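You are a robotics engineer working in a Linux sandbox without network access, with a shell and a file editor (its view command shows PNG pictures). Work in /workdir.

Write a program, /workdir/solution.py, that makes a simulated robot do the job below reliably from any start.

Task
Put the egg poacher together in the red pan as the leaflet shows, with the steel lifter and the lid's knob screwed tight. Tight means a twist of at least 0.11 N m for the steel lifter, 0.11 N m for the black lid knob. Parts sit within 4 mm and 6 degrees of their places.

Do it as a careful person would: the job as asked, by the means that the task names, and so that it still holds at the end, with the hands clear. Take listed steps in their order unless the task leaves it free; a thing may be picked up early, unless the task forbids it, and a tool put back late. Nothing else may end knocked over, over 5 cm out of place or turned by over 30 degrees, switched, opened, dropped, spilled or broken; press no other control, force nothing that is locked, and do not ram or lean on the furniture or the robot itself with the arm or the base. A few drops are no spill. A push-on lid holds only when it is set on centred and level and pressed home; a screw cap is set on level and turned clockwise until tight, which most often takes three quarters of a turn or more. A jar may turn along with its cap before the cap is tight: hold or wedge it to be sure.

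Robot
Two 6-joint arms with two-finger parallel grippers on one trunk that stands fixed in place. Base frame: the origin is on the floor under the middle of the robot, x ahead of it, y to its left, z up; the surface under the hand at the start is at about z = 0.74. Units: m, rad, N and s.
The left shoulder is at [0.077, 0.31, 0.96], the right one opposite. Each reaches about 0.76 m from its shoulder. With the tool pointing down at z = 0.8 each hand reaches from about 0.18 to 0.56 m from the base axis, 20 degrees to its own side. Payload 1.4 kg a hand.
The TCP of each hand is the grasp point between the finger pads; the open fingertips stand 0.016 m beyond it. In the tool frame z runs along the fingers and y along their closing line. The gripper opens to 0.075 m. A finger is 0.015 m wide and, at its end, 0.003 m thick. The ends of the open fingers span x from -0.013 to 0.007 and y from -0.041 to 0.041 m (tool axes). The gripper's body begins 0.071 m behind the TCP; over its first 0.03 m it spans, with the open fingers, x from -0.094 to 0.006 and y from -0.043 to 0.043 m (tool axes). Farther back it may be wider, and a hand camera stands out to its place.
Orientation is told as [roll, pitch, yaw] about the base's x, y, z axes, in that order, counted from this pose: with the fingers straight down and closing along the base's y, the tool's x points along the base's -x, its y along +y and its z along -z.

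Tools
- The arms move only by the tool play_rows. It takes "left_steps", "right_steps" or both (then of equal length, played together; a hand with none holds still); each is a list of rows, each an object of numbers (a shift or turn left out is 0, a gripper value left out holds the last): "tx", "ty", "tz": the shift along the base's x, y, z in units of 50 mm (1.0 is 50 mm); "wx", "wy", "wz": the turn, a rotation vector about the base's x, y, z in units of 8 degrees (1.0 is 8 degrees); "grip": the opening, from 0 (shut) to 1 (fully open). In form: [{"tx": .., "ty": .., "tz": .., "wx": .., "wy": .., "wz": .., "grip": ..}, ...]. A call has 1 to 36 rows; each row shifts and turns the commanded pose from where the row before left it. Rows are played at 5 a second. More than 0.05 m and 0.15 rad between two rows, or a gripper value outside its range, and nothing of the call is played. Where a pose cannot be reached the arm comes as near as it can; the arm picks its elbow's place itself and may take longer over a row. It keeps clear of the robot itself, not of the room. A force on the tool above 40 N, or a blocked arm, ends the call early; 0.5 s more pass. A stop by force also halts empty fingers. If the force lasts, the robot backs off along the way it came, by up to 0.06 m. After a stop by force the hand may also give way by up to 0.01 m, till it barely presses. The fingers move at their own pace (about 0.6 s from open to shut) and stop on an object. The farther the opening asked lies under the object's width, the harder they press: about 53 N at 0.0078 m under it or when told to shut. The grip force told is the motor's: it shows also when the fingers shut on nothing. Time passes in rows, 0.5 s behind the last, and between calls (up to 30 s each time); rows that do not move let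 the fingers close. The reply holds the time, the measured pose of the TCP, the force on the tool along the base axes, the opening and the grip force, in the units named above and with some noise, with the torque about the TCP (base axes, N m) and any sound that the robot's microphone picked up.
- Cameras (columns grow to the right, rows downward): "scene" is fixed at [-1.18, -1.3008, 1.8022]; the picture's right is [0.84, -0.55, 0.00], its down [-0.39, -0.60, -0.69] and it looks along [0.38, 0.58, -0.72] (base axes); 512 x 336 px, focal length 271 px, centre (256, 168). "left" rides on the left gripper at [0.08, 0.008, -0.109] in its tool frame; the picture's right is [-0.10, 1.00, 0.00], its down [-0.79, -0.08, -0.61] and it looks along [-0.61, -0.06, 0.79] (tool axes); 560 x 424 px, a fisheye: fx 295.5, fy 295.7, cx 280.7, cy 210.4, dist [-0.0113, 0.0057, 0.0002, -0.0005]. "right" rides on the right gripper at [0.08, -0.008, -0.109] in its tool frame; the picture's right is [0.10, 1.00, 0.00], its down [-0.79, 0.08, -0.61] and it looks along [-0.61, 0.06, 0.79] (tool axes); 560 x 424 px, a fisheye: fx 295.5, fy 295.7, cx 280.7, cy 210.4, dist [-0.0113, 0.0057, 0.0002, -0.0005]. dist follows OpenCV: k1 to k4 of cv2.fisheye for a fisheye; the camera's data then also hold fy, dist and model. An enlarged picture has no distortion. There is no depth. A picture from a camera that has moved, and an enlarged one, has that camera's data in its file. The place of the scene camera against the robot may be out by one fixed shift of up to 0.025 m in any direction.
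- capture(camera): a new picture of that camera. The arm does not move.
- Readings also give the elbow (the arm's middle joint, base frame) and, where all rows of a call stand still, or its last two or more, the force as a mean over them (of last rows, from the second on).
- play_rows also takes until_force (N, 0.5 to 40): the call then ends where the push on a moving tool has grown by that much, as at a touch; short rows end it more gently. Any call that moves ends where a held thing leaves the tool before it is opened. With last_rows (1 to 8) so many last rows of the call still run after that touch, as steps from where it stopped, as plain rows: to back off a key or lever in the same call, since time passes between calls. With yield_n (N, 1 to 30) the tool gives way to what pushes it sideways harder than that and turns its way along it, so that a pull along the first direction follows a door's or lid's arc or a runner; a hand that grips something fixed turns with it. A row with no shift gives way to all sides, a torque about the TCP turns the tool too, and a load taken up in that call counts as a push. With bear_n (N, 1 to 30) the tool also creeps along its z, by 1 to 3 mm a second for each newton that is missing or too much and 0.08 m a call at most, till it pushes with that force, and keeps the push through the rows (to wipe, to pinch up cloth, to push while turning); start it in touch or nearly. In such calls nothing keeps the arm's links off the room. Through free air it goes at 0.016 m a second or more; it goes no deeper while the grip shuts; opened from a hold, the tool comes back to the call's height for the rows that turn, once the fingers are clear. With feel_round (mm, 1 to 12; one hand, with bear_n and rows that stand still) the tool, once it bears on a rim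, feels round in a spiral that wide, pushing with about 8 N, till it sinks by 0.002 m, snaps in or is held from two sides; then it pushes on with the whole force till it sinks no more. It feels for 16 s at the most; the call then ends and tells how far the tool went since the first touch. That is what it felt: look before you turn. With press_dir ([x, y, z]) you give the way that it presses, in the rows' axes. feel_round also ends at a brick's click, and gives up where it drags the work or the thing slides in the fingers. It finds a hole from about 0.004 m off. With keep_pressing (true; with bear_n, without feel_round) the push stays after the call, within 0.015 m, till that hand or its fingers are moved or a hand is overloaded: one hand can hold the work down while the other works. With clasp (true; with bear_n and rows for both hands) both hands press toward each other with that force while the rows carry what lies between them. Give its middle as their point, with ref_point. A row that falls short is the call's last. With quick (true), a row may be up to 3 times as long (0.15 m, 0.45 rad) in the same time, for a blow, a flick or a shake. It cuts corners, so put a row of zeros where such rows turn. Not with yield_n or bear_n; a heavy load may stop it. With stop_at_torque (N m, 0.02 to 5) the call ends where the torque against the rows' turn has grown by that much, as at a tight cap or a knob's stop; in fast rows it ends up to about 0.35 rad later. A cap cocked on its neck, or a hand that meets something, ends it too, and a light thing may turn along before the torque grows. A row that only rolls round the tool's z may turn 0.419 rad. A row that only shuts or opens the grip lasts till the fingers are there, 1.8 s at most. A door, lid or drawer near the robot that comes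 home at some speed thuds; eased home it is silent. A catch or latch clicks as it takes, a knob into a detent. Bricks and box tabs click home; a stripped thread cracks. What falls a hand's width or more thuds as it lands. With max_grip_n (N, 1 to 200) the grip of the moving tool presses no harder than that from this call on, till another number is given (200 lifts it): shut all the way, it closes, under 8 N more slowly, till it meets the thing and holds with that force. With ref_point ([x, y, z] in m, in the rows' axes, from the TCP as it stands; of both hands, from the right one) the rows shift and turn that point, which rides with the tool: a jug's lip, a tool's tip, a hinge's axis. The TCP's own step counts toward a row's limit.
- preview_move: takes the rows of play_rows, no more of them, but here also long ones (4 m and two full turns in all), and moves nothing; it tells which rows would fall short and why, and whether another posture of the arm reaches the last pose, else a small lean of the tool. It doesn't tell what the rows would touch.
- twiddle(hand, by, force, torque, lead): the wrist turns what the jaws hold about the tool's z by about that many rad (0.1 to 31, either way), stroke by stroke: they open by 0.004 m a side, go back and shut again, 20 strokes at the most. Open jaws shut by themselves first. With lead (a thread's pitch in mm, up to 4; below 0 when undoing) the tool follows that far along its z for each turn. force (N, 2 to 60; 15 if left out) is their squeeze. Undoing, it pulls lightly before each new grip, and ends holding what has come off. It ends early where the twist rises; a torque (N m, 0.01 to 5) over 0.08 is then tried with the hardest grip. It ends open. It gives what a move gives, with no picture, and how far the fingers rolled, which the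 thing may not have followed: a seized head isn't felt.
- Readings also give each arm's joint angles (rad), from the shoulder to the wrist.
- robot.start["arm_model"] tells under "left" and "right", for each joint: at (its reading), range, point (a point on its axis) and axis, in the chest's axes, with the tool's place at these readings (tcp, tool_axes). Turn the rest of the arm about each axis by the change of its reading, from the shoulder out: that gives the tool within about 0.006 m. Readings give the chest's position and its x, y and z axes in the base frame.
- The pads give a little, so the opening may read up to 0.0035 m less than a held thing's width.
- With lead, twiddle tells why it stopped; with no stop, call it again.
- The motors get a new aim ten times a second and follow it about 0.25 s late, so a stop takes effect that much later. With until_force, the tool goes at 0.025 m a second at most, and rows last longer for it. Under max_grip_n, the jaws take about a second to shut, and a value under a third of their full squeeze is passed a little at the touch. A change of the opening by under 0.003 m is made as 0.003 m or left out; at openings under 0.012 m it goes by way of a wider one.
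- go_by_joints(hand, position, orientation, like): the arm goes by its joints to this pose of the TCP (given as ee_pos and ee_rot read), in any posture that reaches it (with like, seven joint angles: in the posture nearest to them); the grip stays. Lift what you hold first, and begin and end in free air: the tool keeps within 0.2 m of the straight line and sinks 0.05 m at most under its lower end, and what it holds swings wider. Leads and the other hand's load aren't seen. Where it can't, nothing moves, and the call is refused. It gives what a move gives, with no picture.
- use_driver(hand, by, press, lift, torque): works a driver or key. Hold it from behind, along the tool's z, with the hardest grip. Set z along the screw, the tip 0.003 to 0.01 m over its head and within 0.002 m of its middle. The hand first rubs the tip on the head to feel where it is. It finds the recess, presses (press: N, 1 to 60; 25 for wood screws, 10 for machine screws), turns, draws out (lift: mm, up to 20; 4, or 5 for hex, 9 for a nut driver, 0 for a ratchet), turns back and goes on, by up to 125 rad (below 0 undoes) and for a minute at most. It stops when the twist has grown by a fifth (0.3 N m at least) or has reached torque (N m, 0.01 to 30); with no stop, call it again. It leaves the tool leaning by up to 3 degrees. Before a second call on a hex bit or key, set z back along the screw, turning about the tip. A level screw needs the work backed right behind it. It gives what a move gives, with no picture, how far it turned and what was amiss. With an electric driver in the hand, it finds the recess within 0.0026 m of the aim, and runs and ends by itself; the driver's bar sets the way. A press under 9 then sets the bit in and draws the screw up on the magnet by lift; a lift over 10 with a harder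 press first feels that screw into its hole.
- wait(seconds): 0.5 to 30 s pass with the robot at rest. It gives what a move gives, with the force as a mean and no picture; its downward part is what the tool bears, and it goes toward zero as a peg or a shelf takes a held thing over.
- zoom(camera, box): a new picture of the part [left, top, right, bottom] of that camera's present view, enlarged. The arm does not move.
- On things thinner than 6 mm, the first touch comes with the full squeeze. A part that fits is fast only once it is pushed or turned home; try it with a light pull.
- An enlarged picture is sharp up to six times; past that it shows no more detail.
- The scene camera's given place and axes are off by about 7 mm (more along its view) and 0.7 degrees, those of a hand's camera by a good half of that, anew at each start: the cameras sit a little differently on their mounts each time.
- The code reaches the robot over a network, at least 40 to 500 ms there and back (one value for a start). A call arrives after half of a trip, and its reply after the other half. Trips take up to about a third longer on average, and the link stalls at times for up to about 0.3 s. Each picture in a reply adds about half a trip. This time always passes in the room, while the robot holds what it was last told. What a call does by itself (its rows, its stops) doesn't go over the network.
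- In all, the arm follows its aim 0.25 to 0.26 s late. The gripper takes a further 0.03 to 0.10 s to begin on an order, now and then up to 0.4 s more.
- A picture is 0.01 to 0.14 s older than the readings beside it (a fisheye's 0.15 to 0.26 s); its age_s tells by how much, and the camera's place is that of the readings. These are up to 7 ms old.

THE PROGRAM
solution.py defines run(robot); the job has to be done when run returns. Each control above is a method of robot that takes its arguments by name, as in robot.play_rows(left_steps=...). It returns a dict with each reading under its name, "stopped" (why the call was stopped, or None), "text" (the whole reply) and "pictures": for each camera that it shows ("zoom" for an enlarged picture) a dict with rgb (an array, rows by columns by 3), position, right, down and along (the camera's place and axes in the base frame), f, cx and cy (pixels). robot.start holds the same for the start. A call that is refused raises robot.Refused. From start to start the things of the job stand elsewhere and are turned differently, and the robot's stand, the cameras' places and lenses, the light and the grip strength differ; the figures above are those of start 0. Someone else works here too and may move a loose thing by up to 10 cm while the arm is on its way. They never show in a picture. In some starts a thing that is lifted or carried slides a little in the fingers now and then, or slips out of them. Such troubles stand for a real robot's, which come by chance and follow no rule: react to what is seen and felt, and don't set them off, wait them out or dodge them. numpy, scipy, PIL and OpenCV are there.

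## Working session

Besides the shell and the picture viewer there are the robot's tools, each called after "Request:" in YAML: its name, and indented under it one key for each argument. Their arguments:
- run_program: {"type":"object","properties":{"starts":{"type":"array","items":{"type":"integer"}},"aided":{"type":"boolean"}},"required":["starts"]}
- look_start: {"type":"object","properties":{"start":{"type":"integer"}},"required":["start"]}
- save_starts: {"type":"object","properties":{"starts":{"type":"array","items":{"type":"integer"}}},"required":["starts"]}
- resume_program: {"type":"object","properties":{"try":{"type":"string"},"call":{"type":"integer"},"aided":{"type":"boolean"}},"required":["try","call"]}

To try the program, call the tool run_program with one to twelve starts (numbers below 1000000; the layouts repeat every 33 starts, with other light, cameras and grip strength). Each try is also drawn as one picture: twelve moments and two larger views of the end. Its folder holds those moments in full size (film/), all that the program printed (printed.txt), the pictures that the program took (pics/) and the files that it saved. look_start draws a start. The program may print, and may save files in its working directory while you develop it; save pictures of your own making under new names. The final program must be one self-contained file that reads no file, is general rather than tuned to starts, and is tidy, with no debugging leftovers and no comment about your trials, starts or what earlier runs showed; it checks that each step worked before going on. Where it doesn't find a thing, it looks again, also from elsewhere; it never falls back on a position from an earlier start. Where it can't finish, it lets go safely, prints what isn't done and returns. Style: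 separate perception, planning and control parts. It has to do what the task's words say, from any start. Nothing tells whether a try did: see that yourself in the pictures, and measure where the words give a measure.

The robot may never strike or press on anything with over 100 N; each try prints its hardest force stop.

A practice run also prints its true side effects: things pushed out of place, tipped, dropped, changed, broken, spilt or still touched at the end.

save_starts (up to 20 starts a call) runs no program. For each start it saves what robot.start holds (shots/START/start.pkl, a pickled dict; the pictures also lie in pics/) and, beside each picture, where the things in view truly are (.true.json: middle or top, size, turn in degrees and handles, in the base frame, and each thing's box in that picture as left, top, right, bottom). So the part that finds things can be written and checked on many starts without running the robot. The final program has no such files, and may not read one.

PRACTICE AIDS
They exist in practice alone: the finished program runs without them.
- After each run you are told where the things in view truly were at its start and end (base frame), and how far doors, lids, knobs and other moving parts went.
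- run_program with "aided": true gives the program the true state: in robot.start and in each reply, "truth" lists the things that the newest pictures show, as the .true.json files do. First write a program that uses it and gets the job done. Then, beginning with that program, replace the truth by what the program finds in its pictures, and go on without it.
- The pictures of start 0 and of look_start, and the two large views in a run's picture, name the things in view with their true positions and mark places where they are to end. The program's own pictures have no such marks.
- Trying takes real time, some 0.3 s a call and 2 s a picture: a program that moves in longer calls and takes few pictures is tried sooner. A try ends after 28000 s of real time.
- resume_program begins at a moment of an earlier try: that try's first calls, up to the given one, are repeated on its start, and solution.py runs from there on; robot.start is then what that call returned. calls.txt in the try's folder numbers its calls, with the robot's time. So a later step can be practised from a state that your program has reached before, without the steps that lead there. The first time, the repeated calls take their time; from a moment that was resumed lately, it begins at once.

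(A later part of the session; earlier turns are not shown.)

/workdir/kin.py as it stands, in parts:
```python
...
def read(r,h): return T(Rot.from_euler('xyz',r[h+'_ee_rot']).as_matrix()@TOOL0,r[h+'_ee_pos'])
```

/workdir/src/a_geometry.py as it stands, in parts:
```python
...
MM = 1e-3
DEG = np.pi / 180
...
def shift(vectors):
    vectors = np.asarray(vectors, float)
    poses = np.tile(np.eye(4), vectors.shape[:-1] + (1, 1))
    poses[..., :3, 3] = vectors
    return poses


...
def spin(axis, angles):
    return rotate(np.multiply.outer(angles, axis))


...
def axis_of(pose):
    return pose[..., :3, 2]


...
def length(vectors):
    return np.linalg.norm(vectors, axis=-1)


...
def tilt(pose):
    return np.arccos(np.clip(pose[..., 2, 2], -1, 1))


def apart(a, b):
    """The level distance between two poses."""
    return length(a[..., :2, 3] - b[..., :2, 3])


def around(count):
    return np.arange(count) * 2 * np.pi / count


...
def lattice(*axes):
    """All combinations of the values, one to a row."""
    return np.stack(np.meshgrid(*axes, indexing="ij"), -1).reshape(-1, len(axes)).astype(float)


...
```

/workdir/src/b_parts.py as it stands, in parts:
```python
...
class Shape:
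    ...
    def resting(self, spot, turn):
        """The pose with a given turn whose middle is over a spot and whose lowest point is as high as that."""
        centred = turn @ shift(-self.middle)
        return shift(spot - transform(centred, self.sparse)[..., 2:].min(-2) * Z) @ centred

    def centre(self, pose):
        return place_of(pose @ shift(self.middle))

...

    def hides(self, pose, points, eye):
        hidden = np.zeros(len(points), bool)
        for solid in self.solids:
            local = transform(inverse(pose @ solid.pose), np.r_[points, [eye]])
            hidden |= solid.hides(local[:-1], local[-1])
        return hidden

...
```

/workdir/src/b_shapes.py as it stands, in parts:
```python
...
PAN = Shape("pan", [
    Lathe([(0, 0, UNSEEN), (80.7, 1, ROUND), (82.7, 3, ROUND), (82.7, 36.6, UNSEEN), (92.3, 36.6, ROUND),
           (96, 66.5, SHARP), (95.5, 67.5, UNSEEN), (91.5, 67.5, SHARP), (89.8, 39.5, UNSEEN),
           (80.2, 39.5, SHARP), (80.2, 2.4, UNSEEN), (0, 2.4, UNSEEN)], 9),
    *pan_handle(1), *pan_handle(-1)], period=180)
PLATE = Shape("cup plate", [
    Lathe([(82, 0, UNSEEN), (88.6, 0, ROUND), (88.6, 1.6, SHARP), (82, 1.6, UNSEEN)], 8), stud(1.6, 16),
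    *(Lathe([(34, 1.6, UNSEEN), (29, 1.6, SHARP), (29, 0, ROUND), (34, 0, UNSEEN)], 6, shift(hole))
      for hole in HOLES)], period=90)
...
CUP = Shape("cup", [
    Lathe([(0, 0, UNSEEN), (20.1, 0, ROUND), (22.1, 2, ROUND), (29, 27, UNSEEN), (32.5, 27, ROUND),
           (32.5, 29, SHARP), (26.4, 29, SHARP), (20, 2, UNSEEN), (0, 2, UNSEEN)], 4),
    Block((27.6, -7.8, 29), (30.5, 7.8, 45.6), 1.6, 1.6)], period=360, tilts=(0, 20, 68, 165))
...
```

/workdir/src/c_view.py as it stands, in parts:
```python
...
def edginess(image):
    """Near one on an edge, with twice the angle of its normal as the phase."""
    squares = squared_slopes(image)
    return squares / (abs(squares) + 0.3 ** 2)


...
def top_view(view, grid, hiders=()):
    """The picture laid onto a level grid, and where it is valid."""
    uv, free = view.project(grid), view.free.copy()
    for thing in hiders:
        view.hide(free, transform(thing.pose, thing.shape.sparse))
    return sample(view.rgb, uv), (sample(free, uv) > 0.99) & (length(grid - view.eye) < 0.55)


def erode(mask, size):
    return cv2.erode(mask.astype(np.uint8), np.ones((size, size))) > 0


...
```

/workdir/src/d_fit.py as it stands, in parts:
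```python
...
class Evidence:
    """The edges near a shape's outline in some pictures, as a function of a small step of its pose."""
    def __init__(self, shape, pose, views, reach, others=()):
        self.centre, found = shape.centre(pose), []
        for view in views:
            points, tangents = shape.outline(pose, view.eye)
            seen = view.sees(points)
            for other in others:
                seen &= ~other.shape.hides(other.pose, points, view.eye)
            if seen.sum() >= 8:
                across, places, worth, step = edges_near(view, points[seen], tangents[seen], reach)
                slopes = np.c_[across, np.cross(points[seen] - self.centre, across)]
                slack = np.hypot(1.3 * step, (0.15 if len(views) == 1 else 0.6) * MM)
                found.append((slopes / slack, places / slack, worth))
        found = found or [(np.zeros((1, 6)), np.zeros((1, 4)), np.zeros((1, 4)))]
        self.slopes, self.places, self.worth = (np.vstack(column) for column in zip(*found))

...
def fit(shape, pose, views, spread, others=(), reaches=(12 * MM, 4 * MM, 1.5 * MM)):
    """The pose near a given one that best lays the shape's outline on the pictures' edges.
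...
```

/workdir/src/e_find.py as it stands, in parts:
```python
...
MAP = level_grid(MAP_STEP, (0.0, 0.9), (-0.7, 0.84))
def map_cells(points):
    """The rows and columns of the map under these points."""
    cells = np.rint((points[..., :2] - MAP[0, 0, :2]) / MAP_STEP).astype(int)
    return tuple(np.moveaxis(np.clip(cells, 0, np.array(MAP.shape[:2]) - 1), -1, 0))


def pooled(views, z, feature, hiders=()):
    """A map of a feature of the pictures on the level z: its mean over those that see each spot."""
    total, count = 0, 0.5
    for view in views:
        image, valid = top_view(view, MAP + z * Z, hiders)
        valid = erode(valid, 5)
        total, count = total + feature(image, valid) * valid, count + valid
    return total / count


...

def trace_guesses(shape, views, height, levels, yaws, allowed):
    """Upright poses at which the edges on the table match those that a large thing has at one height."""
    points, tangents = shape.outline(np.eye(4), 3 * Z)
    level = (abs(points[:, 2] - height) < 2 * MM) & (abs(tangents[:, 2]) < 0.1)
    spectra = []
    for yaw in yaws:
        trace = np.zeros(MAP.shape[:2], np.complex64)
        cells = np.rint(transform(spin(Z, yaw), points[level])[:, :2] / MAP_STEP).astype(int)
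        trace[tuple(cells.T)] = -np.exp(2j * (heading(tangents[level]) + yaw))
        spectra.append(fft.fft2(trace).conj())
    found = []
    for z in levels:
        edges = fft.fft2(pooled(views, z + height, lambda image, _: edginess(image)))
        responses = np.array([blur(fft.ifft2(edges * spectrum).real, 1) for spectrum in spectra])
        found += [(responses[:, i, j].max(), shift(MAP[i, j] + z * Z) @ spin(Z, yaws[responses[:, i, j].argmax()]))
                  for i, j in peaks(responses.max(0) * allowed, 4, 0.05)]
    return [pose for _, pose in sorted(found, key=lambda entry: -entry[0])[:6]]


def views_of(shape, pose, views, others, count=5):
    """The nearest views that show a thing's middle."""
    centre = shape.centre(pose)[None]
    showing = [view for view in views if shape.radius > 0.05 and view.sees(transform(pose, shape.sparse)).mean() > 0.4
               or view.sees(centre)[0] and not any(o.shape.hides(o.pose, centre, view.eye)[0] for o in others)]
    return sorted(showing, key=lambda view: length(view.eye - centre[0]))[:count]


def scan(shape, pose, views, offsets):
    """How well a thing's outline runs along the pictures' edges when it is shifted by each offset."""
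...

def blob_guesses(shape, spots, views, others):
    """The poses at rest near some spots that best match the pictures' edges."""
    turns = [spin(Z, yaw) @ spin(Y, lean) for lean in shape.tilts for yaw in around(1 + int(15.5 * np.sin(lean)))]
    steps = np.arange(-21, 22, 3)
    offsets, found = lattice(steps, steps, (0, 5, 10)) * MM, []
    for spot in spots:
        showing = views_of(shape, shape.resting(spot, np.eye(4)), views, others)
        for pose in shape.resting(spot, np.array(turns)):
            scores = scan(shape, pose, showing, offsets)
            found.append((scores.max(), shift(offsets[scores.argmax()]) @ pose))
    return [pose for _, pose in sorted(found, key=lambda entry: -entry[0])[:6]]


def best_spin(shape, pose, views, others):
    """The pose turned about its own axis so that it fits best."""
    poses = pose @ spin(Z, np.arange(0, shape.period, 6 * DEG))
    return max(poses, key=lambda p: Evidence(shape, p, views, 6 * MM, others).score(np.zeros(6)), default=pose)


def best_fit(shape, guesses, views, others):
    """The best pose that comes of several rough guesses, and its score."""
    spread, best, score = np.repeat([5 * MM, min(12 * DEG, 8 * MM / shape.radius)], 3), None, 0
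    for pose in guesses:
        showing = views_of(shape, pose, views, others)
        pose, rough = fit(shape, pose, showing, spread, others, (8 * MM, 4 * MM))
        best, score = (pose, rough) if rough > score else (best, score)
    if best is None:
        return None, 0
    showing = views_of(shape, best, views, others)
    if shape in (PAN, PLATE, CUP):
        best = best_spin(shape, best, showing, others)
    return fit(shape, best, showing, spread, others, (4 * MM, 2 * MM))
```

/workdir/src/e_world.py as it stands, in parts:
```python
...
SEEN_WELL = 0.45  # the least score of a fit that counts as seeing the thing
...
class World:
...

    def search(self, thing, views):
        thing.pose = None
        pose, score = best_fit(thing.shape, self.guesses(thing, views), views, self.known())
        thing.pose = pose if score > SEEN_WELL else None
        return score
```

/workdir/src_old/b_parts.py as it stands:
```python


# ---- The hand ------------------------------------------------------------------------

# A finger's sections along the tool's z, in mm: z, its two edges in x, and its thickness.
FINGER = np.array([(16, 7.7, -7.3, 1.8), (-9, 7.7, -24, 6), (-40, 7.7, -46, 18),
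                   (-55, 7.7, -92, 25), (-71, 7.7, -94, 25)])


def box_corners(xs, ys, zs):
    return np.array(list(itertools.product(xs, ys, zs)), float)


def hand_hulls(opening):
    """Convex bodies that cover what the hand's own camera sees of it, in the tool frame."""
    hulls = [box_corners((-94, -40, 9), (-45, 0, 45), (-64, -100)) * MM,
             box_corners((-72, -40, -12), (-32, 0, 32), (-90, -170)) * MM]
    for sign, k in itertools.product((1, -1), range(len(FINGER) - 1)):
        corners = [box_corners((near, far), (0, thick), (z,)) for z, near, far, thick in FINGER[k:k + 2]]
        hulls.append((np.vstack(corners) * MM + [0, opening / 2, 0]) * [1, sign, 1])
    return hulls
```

```bash
cd /workdir; python3 - <<'EOF'
s=open('src/e_find.py').read()
old=s[s.index('def blob_guesses'):]
s=s.replace(old,'''def blob_guesses(shape, spots, views, others):
    """The poses at rest near some spots that best match the pictures' edges, two for each tilt."""
    steps, guesses = np.arange(-21, 22, 3), []
    offsets = lattice(steps, steps, (0, 5, 10)) * MM
    showing = [views_of(shape, shape.resting(spot, np.eye(4)), views, others) for spot in spots]
    for lean in shape.tilts:
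        turns, found = spin(Z, around(1 + int(15.5 * np.sin(lean)))) @ spin(Y, lean), []
        for spot, own_views in zip(spots, showing):
            for pose in shape.resting(spot, turns):
                scores = scan(shape, pose, own_views, offsets)
                found.append((scores.max(), shift(offsets[scores.argmax()]) @ pose))
        guesses += best_of(found, 2)
    return guesses


def best_spin(shape, pose, views, others):
    """The pose turned about its own axis so that most of its outline is found."""
    if shape not in (PAN, PLATE, CUP):
        return pose
    poses = pose @ spin(Z, np.arange(0, shape.period, 6 * DEG))
    return max(poses, key=lambda p: Evidence(shape, p, views, 6 * MM, others).surplus())


def best_fit(shape, guesses, views, others):
    """The best pose that comes of several rough guesses, and its score."""
    spread, rough, fine = np.repeat([5 * MM, min(12 * DEG, 8 * MM / shape.radius)], 3), [], [(None, 0)]
    for pose in guesses:
        pose, score = fit(shape, pose, views_of(shape, pose, views, others), spread, others, (8 * MM, 4 * MM))
        rough.append((score, pose))
    tried = []
    for pose in best_of(rough, 4):
        if not any(apart(pose, p) < 4 * MM and axis_of(pose) @ axis_of(p) > 0.99 for p in tried):
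            tried.append(pose)
            showing = views_of(shape, pose, views, others)
            fine.append(fit(shape, best_spin(shape, pose, showing, others), showing, spread, others, (4 * MM, 2 * MM)))
    return max(fine, key=lambda entry: entry[1])
''')
s=s.replace("    return [pose for _, pose in sorted(found, key=lambda entry: -entry[0])[:6]]\n","    return best_of(found, 5)\n")
s=s.replace('''def trace_guesses(''','''def best_of(scored, count):
    return [item for _, item in sorted(scored, key=lambda entry: -entry[0])[:count]]


def trace_guesses(''')
s=s.replace('''    total, count = 0, 0.5
    for view in views:
        image, valid = top_view(view, MAP + z * Z, hiders)
        valid = erode(valid, 5)
        total, count = total + feature(image, valid) * valid, count + valid
    return total / count
''','''    total, count = np.zeros(MAP.shape[:2], kind), np.full(MAP.shape[:2], 0.5, np.float32)
    for view in views:
        window = tuple(slice(*ends) for ends in map_cells(view.eye + np.array([[-0.45], [0.45]])))
        image, valid = top_view(view, MAP[window] + z * Z, hiders)
        valid = erode(valid, 5)
        total[window] += feature(image, valid) * valid
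        count[window] += valid
    return total / count
''').replace("def pooled(views, z, feature, hiders=()):","def pooled(views, z, feature, hiders=(), kind=np.float32):").replace("lambda image, _: edginess(image)))","lambda image, _: edginess(image), kind=np.complex64))")
open('src/e_find.py','w').write(s)
s=open('src/d_fit.py').read()
s=s.replace('''    def search(self''','''    def surplus(self):
        """How many more of the outline's points are found than by chance."""
        return (self.score(np.zeros(6)) - 0.3) * len(self.slopes)

    def search(self''')
s=s.replace('''            for other in others:
                seen &= ~other.shape.hides(other.pose, points, view.eye)
''','''            for other in others:
                if other.shape.may_hide(other.pose, self.centre, shape.radius, view.eye):
                    seen &= ~other.shape.hides(other.pose, points, view.eye)
''')
open('src/d_fit.py','w').write(s)
s=open('src/b_parts.py').read()
s=s.replace('''    def hides(self, pose, points, eye):
        hidden''','''    def may_hide(self, pose, centre, radius, eye):
        """Whether the thing comes near the eye's line of sight to a ball."""
        ray, own = centre - eye, self.centre(pose) - eye
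        return length(own - np.clip(own @ ray / (ray @ ray), 0, 1) * ray) < self.radius + radius

    def hides(self, pose, points, eye):
        hidden''')
open('src/b_parts.py','w').write(s)
s=open('src/e_world.py').read()
s=s.replace("pose if score > SEEN_WELL else None","pose if score > 0.3 else None")
open('src/e_world.py','w').write(s)
EOF
export OMP_NUM_THREADS=1 OPENBLAS_NUM_THREADS=1; python3 -m cProfile -s tottime t14.py runs/022_start{0,1,2,3,4} > o1.txt 2>&1 & OMP_NUM_THREADS=1 python3 t14.py runs/022_start{5,6,7,8,9,10} > o2.txt 2>&1; wait; head -24 o1.txt | cut -c1-150; cat o2.txt
```

```text
022_start0 [0.77 0.76 0.86 0.85 0.84 0.64 0.86 0.8  0.76 0.76 0.87 0.41] 60 ['steel lifter d726 dt-6 dy0']
022_start1 [0.79 0.9  0.82 0.71 0.88 0.66 0.83 0.85 0.78 0.78 0.82 0.47] 59 []
022_start2 [0.79 0.92 0.73 0.7  0.89 0.69 0.83 0.84 0.82 0.8  0.88 0.56] 58 []
022_start3 [0.79 0.93 0.82 0.64 0.89 0.69 0.83 0.86 0.82 0.81 0.86 0.62] 61 []
022_start4 [0.78 0.93 0.82 0.81 0.88 0.69 0.82 0.81 0.83 0.8  0.9  0.55] 46 []
         82967924 function calls (82759698 primitive calls) in 286.629 seconds

   Ordered by: internal time

   ncalls  tottime  percall  cumtime  percall filename:lineno(function)
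  3266020   55.541    0.000   55.541    0.000 {method 'reduce' of 'numpy.ufunc' objects}
   166522   21.222    0.000   31.379    0.000 src:467(project)
   173564   18.073    0.000   47.351    0.000 src:255(hides)
    90094   16.520    0.000   16.520    0.000 {remap}
  2216291   14.644    0.000   40.187    0.000 _linalg.py:2623(norm)
    70347    8.442    0.000   40.990    0.001 src:238(edges)
   499190    7.737    0.000   11.601    0.000 _index_tricks_impl.py:344(__getitem__)
    27759    7.079    0.000   28.832    0.001 src:683(edges_near)
     2985    6.907    0.002   46.588    0.016 src:844(scan)
    16269    6.435    0.000    6.680    0.000 src:728(matches)
       95    6.434    0.068   64.389    0.678 src:788(pooled)
     1550    5.808    0.004    5.808    0.004 {built-in method scipy.fft._pocketfft.pypocketfft.c2c}
     3618    4.499    0.001    4.499    0.001 {GaussianBlur}
   166522    4.456    0.000    5.620    0.000 _polynomial_impl.py:711(polyval)
022_start5 [0.75 0.88 0.85 0.73 0.81 0.74 0.82 0.79 0.84 0.66 0.91 0.64] 49 []
022_start6 [0.73 0.67 0.8  0.78 0.81 0.72 0.8  0.79 0.78 0.73 0.86 0.57] 50 []
022_start7 [0.79 0.8  0.78 0.76 0.83 0.75 0.87 0.82 0.81 0.81 0.92 0.63] 60 []
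022_start8 [0.8  0.87 0.82 0.78 0.77 0.65 0.78 0.78 0.76 0.76 0.81 0.62] 48 []
022_start9 [0.76 0.83 0.83 0.74 0.83 0.75 0.8  0.77 0.77 0.79 0.91 0.58] 42 []
022_start10 [0.78 0.81 0.78 0.75 0.84 0.74 0.83 0.82 0.82 0.81 0.83 0.62] 40 []
```

```bash
cd /workdir; ls; wc -l src/*.py dev.py lib.py; cat mk.sh; cat src/a_geometry.py src/b_parts.py src/b_shapes.py
```

```text
R.pkl
__pycache__
ba.py
ba2.py
cal0.pkl
cal1.pkl
cal2.pkl
dev.py
e
fit.py
fit2.py
kin.py
kin0.py
lib.py
m.py
mk.sh
mont.py
o1.txt
o2.txt
pics
ref.pkl
runs
sh.py
shots
solution.py
src
src_old
start0
t1.py
t10.py
t11.py
t12.py
t13.py
t14.py
t15.py
t16.py
t2.py
t3.py
t4.py
t5.py
t6.py
t7.py
t8.py
t9.py
tab.py
v
  197 src/a_geometry.py
  158 src/b_parts.py
   41 src/b_shapes.py
  282 src/c_view.py
   95 src/d_fit.py
  118 src/e_find.py
   72 src/e_world.py
   97 src/g_control.py
   72 dev.py
   54 lib.py
 1186 total
#!/bin/bash
# mk.sh script.py [run] : dev solution, with the STATE of a run
{ cat /workdir/src/*.py /workdir/dev.py; [ -n "$2" ] && grep STATE /workdir/runs/$2*/log.txt | tail -1 | sed 's/^STATE /STATE=/'; cat $1; } > /workdir/solution.py; python3 -m py_compile /workdir/solution.py
"""Assembles the egg poacher: plate, lifter, four cups, lid and knob, in the leaflet's order.

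The file has four parts: geometry (arms and parts), perception, planning and control,
followed by the job that ties them together. Lengths are in metres and angles in radians,
unless a name or a comment says otherwise. A pose is a 4 x 4 matrix in the base frame; most
functions also take arrays of poses.
"""
import functools
import itertools
from dataclasses import dataclass, field

import cv2
import numpy as np
from scipy import fft, ndimage, sparse
from scipy.spatial.transform import Rotation

# ======================================================================================
# Geometry
# ======================================================================================

MM = 1e-3
DEG = np.pi / 180
X, Y, Z = np.eye(3)
SIDES = ("left", "right")
TABLE_Z = 0.74


def shift(vectors):
    vectors = np.asarray(vectors, float)
    poses = np.tile(np.eye(4), vectors.shape[:-1] + (1, 1))
    poses[..., :3, 3] = vectors
    return poses


def rotate(vectors):
    """The turns given by rotation vectors."""
    poses = shift(np.zeros(np.shape(vectors)))
    matrices = Rotation.from_rotvec(np.reshape(vectors, (-1, 3))).as_matrix()
    poses[..., :3, :3] = matrices.reshape(poses.shape[:-2] + (3, 3))
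    return poses


def spin(axis, angles):
    return rotate(np.multiply.outer(angles, axis))


def place_of(pose):
    return pose[..., :3, 3]


def axis_of(pose):
    return pose[..., :3, 2]


def inverse(pose):
    return np.linalg.inv(pose)


def transform(pose, points):
    return points @ np.swapaxes(pose[..., :3, :3], -1, -2) + pose[..., None, :3, 3]


def nudged(pose, step):
    """The pose shifted by step[:3] and turned about its own origin by step[3:]."""
    centre = place_of(pose)
    return shift(centre + step[..., :3]) @ rotate(step[..., 3:]) @ shift(-centre) @ pose


def difference(pose, reference):
    """The step that takes the reference to the pose."""
    turn = pose[..., :3, :3] @ np.swapaxes(reference[..., :3, :3], -1, -2)
    vectors = Rotation.from_matrix(turn.reshape(-1, 3, 3)).as_rotvec().reshape(turn.shape[:-1])
    return np.concatenate([place_of(pose) - place_of(reference), vectors], -1)


def length(vectors):
    return np.linalg.norm(vectors, axis=-1)


def unit(vectors):
    return vectors / (length(vectors)[..., None] + 1e-12)


def wrap(angle, period=2 * np.pi):
    return (angle + period / 2) % period - period / 2


def heading(vector):
    return np.arctan2(vector[..., 1], vector[..., 0])


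def yaw_of(pose):
    return heading(pose[..., :3, 0])


def tilt(pose):
    return np.arccos(np.clip(pose[..., 2, 2], -1, 1))


def apart(a, b):
    """The level distance between two poses."""
    return length(a[..., :2, 3] - b[..., :2, 3])


def around(count):
    return np.arange(count) * 2 * np.pi / count


def circle(angles):
    return np.stack([np.cos(angles), np.sin(angles), np.zeros_like(angles)], -1)


def lattice(*axes):
    """All combinations of the values, one to a row."""
    return np.stack(np.meshgrid(*axes, indexing="ij"), -1).reshape(-1, len(axes)).astype(float)


# ---- The arms ------------------------------------------------------------------------

TOOL_DOWN = np.diag([-1.0, 1.0, -1.0, 1.0])
ARM_BASE = {"left": np.array([0.06, 0.3, 0.96]), "right": np.array([0.06, -0.3, 0.96])}
SHOULDER, UPPER_ARM, FOREARM, WRIST = 0.02, 0.264, np.array([-0.06, 0, 0.245]), 0.074
TCP_FROM_WRIST = np.array([0.044, 0, 0.1664])
JOINT_LOW = np.array([-2.583, -1.535, 0.45, -1.535, -1.535, -2.059])
JOINT_HIGH = np.array([2.583, 2.059, 3.054, 1.535, 1.535, 2.059])
FULL_OPENING = 0.075


def tool_pose(position, yaw=0.0, pitch=0.0):
    """The hand pointing down, leant by pitch so that the fingers point toward the yaw."""
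    return shift(position) @ spin(Z, yaw) @ spin(-Y, pitch) @ TOOL_DOWN


def forward(side, q):
    offsets = (ARM_BASE[side], SHOULDER * X, UPPER_ARM * Z, FOREARM, WRIST * Z, 0 * Z)
    pose = np.eye(4)
    for k, (offset, axis) in enumerate(zip(offsets, (Z, Y, Y, Y, X, Z))):
        pose = pose @ shift(offset) @ spin(axis, q[..., k])
    return pose @ shift(TCP_FROM_WRIST)


def joints_for(side, pose):
    """The elbow-up joint angles of a tool pose; the arm is stretched out where it is too short."""
    wrist = place_of(pose) - pose[..., :3, :3] @ TCP_FROM_WRIST - ARM_BASE[side]
    swing = heading(wrist)
    cos, sin = np.cos(swing)[..., None], np.sin(swing)[..., None]
    ahead = cos * pose[..., 0, :3] + sin * pose[..., 1, :3]
    across = cos * pose[..., 1, :3] - sin * pose[..., 0, :3]
    lean = -np.arcsin(np.clip(across[..., 2], -1, 1))
    pitch = np.arctan2(ahead[..., 2], pose[..., 2, 2]) % (2 * np.pi)
    roll = np.arctan2(across[..., 0], across[..., 1])
    out = length(wrist[..., :2]) - SHOULDER - WRIST * np.sin(pitch)
    rise = wrist[..., 2] - WRIST * np.cos(pitch)
    forearm = length(FOREARM)
    cosine = (out ** 2 + rise ** 2 - UPPER_ARM ** 2 - forearm ** 2) / (2 * UPPER_ARM * forearm)
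    bend = np.arccos(np.clip(cosine, -1, 1))
    shoulder = np.arctan2(out, rise) - np.arctan2(forearm * np.sin(bend), UPPER_ARM + forearm * np.cos(bend))
    elbow = bend + np.arctan2(-FOREARM[0], FOREARM[2])
    return np.stack([swing, shoulder, elbow, pitch - shoulder - elbow, lean, roll], -1)


def leeway(q):
    """How far the joints stand from their nearest limit; below zero, the pose is out of reach."""
    return np.minimum(q - JOINT_LOW, JOINT_HIGH - q).min(-1)


class ArmModel:
    """Relates one arm's readings to where its hand and its camera truly are.

    The errors are six joint offsets, a step of the camera on its mount, and the rise, roll
    and pitch of the arm's base.
    """

    USUAL = np.array([0, 0.7, 0, 0, 0, 0, 0, 0, 0, 0, 0, 0, 0, 0, -0.7]) * DEG
    SPREAD = np.r_[np.array([2, 0.6, 0.7, 2, 2, 2]) * DEG, [5 * MM] * 3, [0.4 * DEG] * 3,
                   1 * MM, 0.15 * DEG, 0.3 * DEG]
    SAG = np.array([0, 0, 0, 0.018, 0, 0])  # how far the wrist droops under the hand held level

    def __init__(self, side, given_mount, errors=USUAL):
        self.side, self.given_mount, self.errors = side, given_mount, errors
        self.mount = nudged(given_mount, errors[6:12])
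        base = shift(ARM_BASE[side])
        self.base = nudged(base, np.r_[0, 0, errors[12:], 0]) @ inverse(base)

    def _bias(self, q):
        return self.errors[:6] + self.SAG * np.sin(q[..., 1:4].sum(-1, keepdims=True))

    def tool(self, q):
        """The true tool pose at the read joint angles q."""
        return self.base @ forward(self.side, q + self._bias(q))

    def joints(self, pose):
        """The read joint angles that put the tool at a true pose."""
        q = joints_for(self.side, inverse(self.base) @ pose)
        return q - self._bias(q - self.errors[:6])


# ---- The hand ------------------------------------------------------------------------

# A finger's sections along the tool's z, in mm: z, its two edges in x, and its thickness.
FINGER = np.array([(16, 7.7, -7.3, 1.8), (-9, 7.7, -24, 6), (-40, 7.7, -46, 18),
                   (-55, 7.7, -92, 25), (-71, 7.7, -94, 25)])


def hand_hulls(opening):
    """Convex bodies that cover what the hand's own camera sees of it, in the tool frame."""
    hulls = [lattice((-94, -40, 9), (-45, 0, 45), (-64, -100)) * MM,
             lattice((-72, -40, -12), (-32, 0, 32), (-90, -170)) * MM]
    for sign, k in itertools.product((1, -1), range(len(FINGER) - 1)):
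        corners = [lattice((near, far), (0, thick), (z,)) for z, near, far, thick in FINGER[k:k + 2]]
        hulls.append((np.vstack(corners) * MM + [0, opening / 2, 0]) * [1, sign, 1])
    return hulls


# ---- Shapes, all given in mm ---------------------------------------------------------

SHARP, ROUND, UNSEEN = 2, 1, 0  # how a corner of a profile shows in a picture


def spaced(a, b, spacing):
    """Evenly spaced points between a and b."""
    count = max(1, round(length(b - a) / spacing))
    return a + (np.arange(count)[:, None] + 0.5) / count * (b - a)


class Lathe:
    """A solid of revolution about z; its profile of (r, z, kind) runs counterclockwise."""

    def __init__(self, profile, spacing, pose=np.eye(4)):
        self.pose, self.spacing = pose, spacing * MM
        self.corners, self.kinds = np.array(profile)[:, :2] * MM, np.array(profile)[:, 2]
        self.normals = unit(np.diff(self.corners, axis=0))[:, ::-1] * [1, -1]
        self.levels = (self.normals * self.corners[1:]).sum(1)
        rings = [(k, a) for k, (r, _) in enumerate(self.corners) if self.kinds[k] != UNSEEN
                 for a in around(int(max(12, 2 * np.pi * r / self.spacing)))]
        self.ring, self.ring_angle = np.array([k for k, _ in rings], int), np.array([a for _, a in rings])

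    def edges(self, eye):
        """The creases and the silhouette for an eye: points and the directions of the edges there."""
        outward = circle(self.ring_angle)
        points = [outward * self.corners[self.ring, :1] + Z * self.corners[self.ring, 1:]]
        facing = np.c_[outward @ eye, np.full(len(outward), eye[2])] @ self.normals.T > self.levels
        before, after = (facing[np.arange(len(facing)), np.clip(self.ring - k, 0, len(self.levels) - 1)] for k in (1, 0))
        shown = (before != after) | (self.kinds[self.ring] == SHARP) & before
        points, tangents = [points[0][shown]], [np.cross(Z, outward[shown])]
        for k, (normal, level) in enumerate(zip(self.normals, self.levels)):
            reach = normal[0] * length(eye[:2])
            if reach > abs(level - normal[1] * eye[2]) and length(self.corners[k + 1] - self.corners[k]) > 2 * MM:
                for side in circle(heading(eye) + np.array([-1, 1]) * np.arccos((level - normal[1] * eye[2]) / reach)):
                    a, b = self.corners[k:k + 2] @ np.array([side, Z])
                    points.append(spaced(a, b, self.spacing))
                    tangents.append(np.tile(unit(b - a), (len(points[-1]), 1)))
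        return np.vstack(points), np.vstack(tangents)

    def hides(self, points, eye):
        """Whether the solid stands between each point and the eye."""
        ray, (across, up) = unit(eye - points), self.normals.T
        rest, slope = self.levels - up * points[:, 2:], up * ray[:, 2:]
        a = across ** 2 * (ray[:, :2] ** 2).sum(1, keepdims=True) - slope ** 2 + 1e-12
        b = across ** 2 * (ray[:, :2] * points[:, :2]).sum(1, keepdims=True) + rest * slope
        c = across ** 2 * (points[:, :2] ** 2).sum(1, keepdims=True) - rest ** 2
        distance = (np.multiply.outer([-1, 1], np.sqrt(np.maximum(b * b - a * c, 0))) - b) / a
        hit = points[:, None] + distance[..., None] * ray[:, None]
        hit = np.stack([length(hit[..., :2]), hit[..., 2]], -1)
        on_face = length(hit - self.corners[1:]) + length(hit - self.corners[:-1]) \
            < length(np.diff(self.corners, axis=0)) + 1e-6
        return (on_face & (distance > 1.5 * MM)).any((0, 2))

    def surface(self, spacing):
        profile = np.vstack([np.r_[[a], spaced(a, b, spacing)] for a, b in zip(self.corners, self.corners[1:])])
        return np.vstack([r * circle(around(int(2 * np.pi * r / spacing) + 3)) + z * Z for r, z in profile])


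class Block:
    """A box between two corners; its edges are left out so far from their ends."""

    def __init__(self, low, high, spacing, rounding=0.0, pose=np.eye(4)):
        self.low, self.high, self.pose = np.array(low) * MM, np.array(high) * MM, pose
        corners = lattice(*zip(self.low, self.high))
        lines = [(a, b, unit(b - a) * rounding * MM) for a, b in itertools.combinations(corners, 2)
                 if (a != b).sum() == 1 and length(b - a) > 2 * rounding * MM]
        points = [spaced(a + inset, b - inset, spacing * MM) for a, b, inset in lines]
        self.points = np.vstack(points)
        self.tangents = np.repeat([unit(b - a) for a, b, _ in lines], [len(p) for p in points], axis=0)

    def edges(self, eye):
        return self.points, self.tangents

    def hides(self, points, eye):
        ray = unit(eye - points) + 1e-9
        bounds = np.array([self.low - points, self.high - points]) / ray
        return bounds.max(0).min(1) > np.maximum(bounds.min(0).max(1), 0) + 0.5 * MM

    def surface(self, spacing):
        axes = [np.linspace(a, b, int((b - a) / spacing) + 2) for a, b in zip(self.low, self.high)]
        return np.vstack([lattice(*[axis[[0, -1]] if i == k else axis for i, axis in enumerate(axes)])
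                          for k in range(3)])


def rod(a, b, radius, spacing):
    a, b = np.array(a) * MM, np.array(b) * MM
    pose = shift(a) @ spin(Z, heading(b - a)) @ spin(Y, np.pi / 2)
    return Lathe([(0, 0, UNSEEN), (radius, 0, UNSEEN), (radius, length(b - a) / MM, UNSEEN)], spacing, pose)


class Shape:
    """A thing's shape as a set of solids. Its origin is the middle of its underside.

    It looks the same after a turn about z by its period (0 for any turn), and can lie at rest
    with the given tilts.
    """

    def __init__(self, name, solids, period=0, tilts=(0,)):
        self.name, self.solids, self.period, self.tilts = name, solids, period * DEG, np.array(tilts) * DEG
        self.cloud = self.surface(1.4 * MM)
        self.middle = (self.cloud.max(0) + self.cloud.min(0)) / 2
        self.radius = length(self.cloud - self.middle).max()
        self.sparse = self.surface(self.radius / 12)

    def resting(self, spot, turn):
        """The pose with a given turn whose middle is over a spot and whose lowest point is as high as that."""
        centred = turn @ shift(-self.middle)
        return shift(spot - transform(centred, self.sparse)[..., 2:].min(-2) * Z) @ centred

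    def centre(self, pose):
        return place_of(pose @ shift(self.middle))

    def surface(self, spacing):
        return np.vstack([transform(solid.pose, solid.surface(spacing)) for solid in self.solids])

    def may_hide(self, pose, centre, radius, eye):
        """Whether the thing comes near the eye's line of sight to a ball."""
        ray, own = centre - eye, self.centre(pose) - eye
        return length(own - np.clip(own @ ray / (ray @ ray), 0, 1) * ray) < self.radius + radius

    def hides(self, pose, points, eye):
        hidden = np.zeros(len(points), bool)
        for solid in self.solids:
            local = transform(inverse(pose @ solid.pose), np.r_[points, [eye]])
            hidden |= solid.hides(local[:-1], local[-1])
        return hidden

    def outline(self, pose, eye):
        """The edges that an eye sees of the thing at a pose: points and directions."""
        points, tangents = [], []
        for solid in self.solids:
            whole = pose @ solid.pose
            own_points, own_tangents = solid.edges(transform(inverse(whole), eye[None])[0])
            points.append(transform(whole, own_points))
            tangents.append(own_tangents @ whole[:3, :3].T)
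        points, tangents = np.vstack(points), np.vstack(tangents)
        shown = ~self.hides(pose, points, eye)
        return points[shown], tangents[shown]


def stud(foot, top):
    return Lathe([(3, foot, ROUND), (3, top - 1, ROUND), (2.2, top, ROUND), (0, top, UNSEEN)], 2.5)


def pan_handle(end):
    bars = (((97, 30), (113, 30)), ((122, 19), (122, -19)), ((97, -30), (113, -30)))
    return [rod((end * a[0], a[1], 54.7), (end * b[0], b[1], 54.7), 4.8, 4) for a, b in bars]


LEDGE, RIM, PLATE_TOP, FLANGE, LID_LIP, LID_TOP = np.array([39.5, 67.5, 1.6, 27, 6.5, 29]) * MM
STUD_LENGTH = 14.4 * MM
HOLES = circle(around(4) + np.pi / 4) * 50.1 * MM

PAN = Shape("pan", [
    Lathe([(0, 0, UNSEEN), (80.7, 1, ROUND), (82.7, 3, ROUND), (82.7, 36.6, UNSEEN), (92.3, 36.6, ROUND),
           (96, 66.5, SHARP), (95.5, 67.5, UNSEEN), (91.5, 67.5, SHARP), (89.8, 39.5, UNSEEN),
           (80.2, 39.5, SHARP), (80.2, 2.4, UNSEEN), (0, 2.4, UNSEEN)], 9),
    *pan_handle(1), *pan_handle(-1)], period=180)
PLATE = Shape("cup plate", [
    Lathe([(82, 0, UNSEEN), (88.6, 0, ROUND), (88.6, 1.6, SHARP), (82, 1.6, UNSEEN)], 8), stud(1.6, 16),
    *(Lathe([(34, 1.6, UNSEEN), (29, 1.6, SHARP), (29, 0, ROUND), (34, 0, UNSEEN)], 6, shift(hole))
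      for hole in HOLES)], period=90)
LIFTER = Shape("steel lifter", [
    Lathe([(0, 0, UNSEEN), (8.4, 0, SHARP), (9, 0.6, ROUND), (9, 15.5, SHARP), (12, 19, SHARP), (12, 32, ROUND),
           (11.4, 33.4, ROUND), (10, 34, ROUND), (0, 34, UNSEEN)], 2)], tilts=(0, 90, 180))
CUP = Shape("cup", [
    Lathe([(0, 0, UNSEEN), (20.1, 0, ROUND), (22.1, 2, ROUND), (29, 27, UNSEEN), (32.5, 27, ROUND),
           (32.5, 29, SHARP), (26.4, 29, SHARP), (20, 2, UNSEEN), (0, 2, UNSEEN)], 4),
    Block((27.6, -7.8, 29), (30.5, 7.8, 45.6), 1.6, 1.6)], period=360, tilts=(0, 20, 68, 165))
LID = Shape("glass lid", [
    Lathe([(85, 0, UNSEEN), (88, 0, ROUND), (88, 6.5, UNSEEN), (97, 6.5, ROUND), (97, 9.4, SHARP),
           (85.3, 11, SHARP), (85, 0, UNSEEN)], 8),
    Lathe([(0, 27, UNSEEN), (16.1, 27, UNSEEN), (16.1, 29, SHARP), (0, 29, UNSEEN)], 3), stud(29, 43.4)])
KNOB = Shape("lid knob", [
    Lathe([(0, 0, UNSEEN), (11.3, 0, ROUND), (11.9, 0.6, ROUND), (11.9, 21.7, UNSEEN), (19.5, 21.7, ROUND),
           (20, 22.2, ROUND), (20, 31.4, ROUND), (19.2, 33.2, ROUND), (17.4, 34, ROUND), (0, 34, UNSEEN)], 2.5)],
    tilts=(0, 70, 90, 180))
BOARD = Shape("board", [Block((-150, -150, 0), (150, 150, 10), 12, 20)], period=90)
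LEAFLET = Shape("leaflet", [Block((0, -210, 0), (1, 210, 300), 12, pose=spin(Y, 30 * DEG))], period=360)
```

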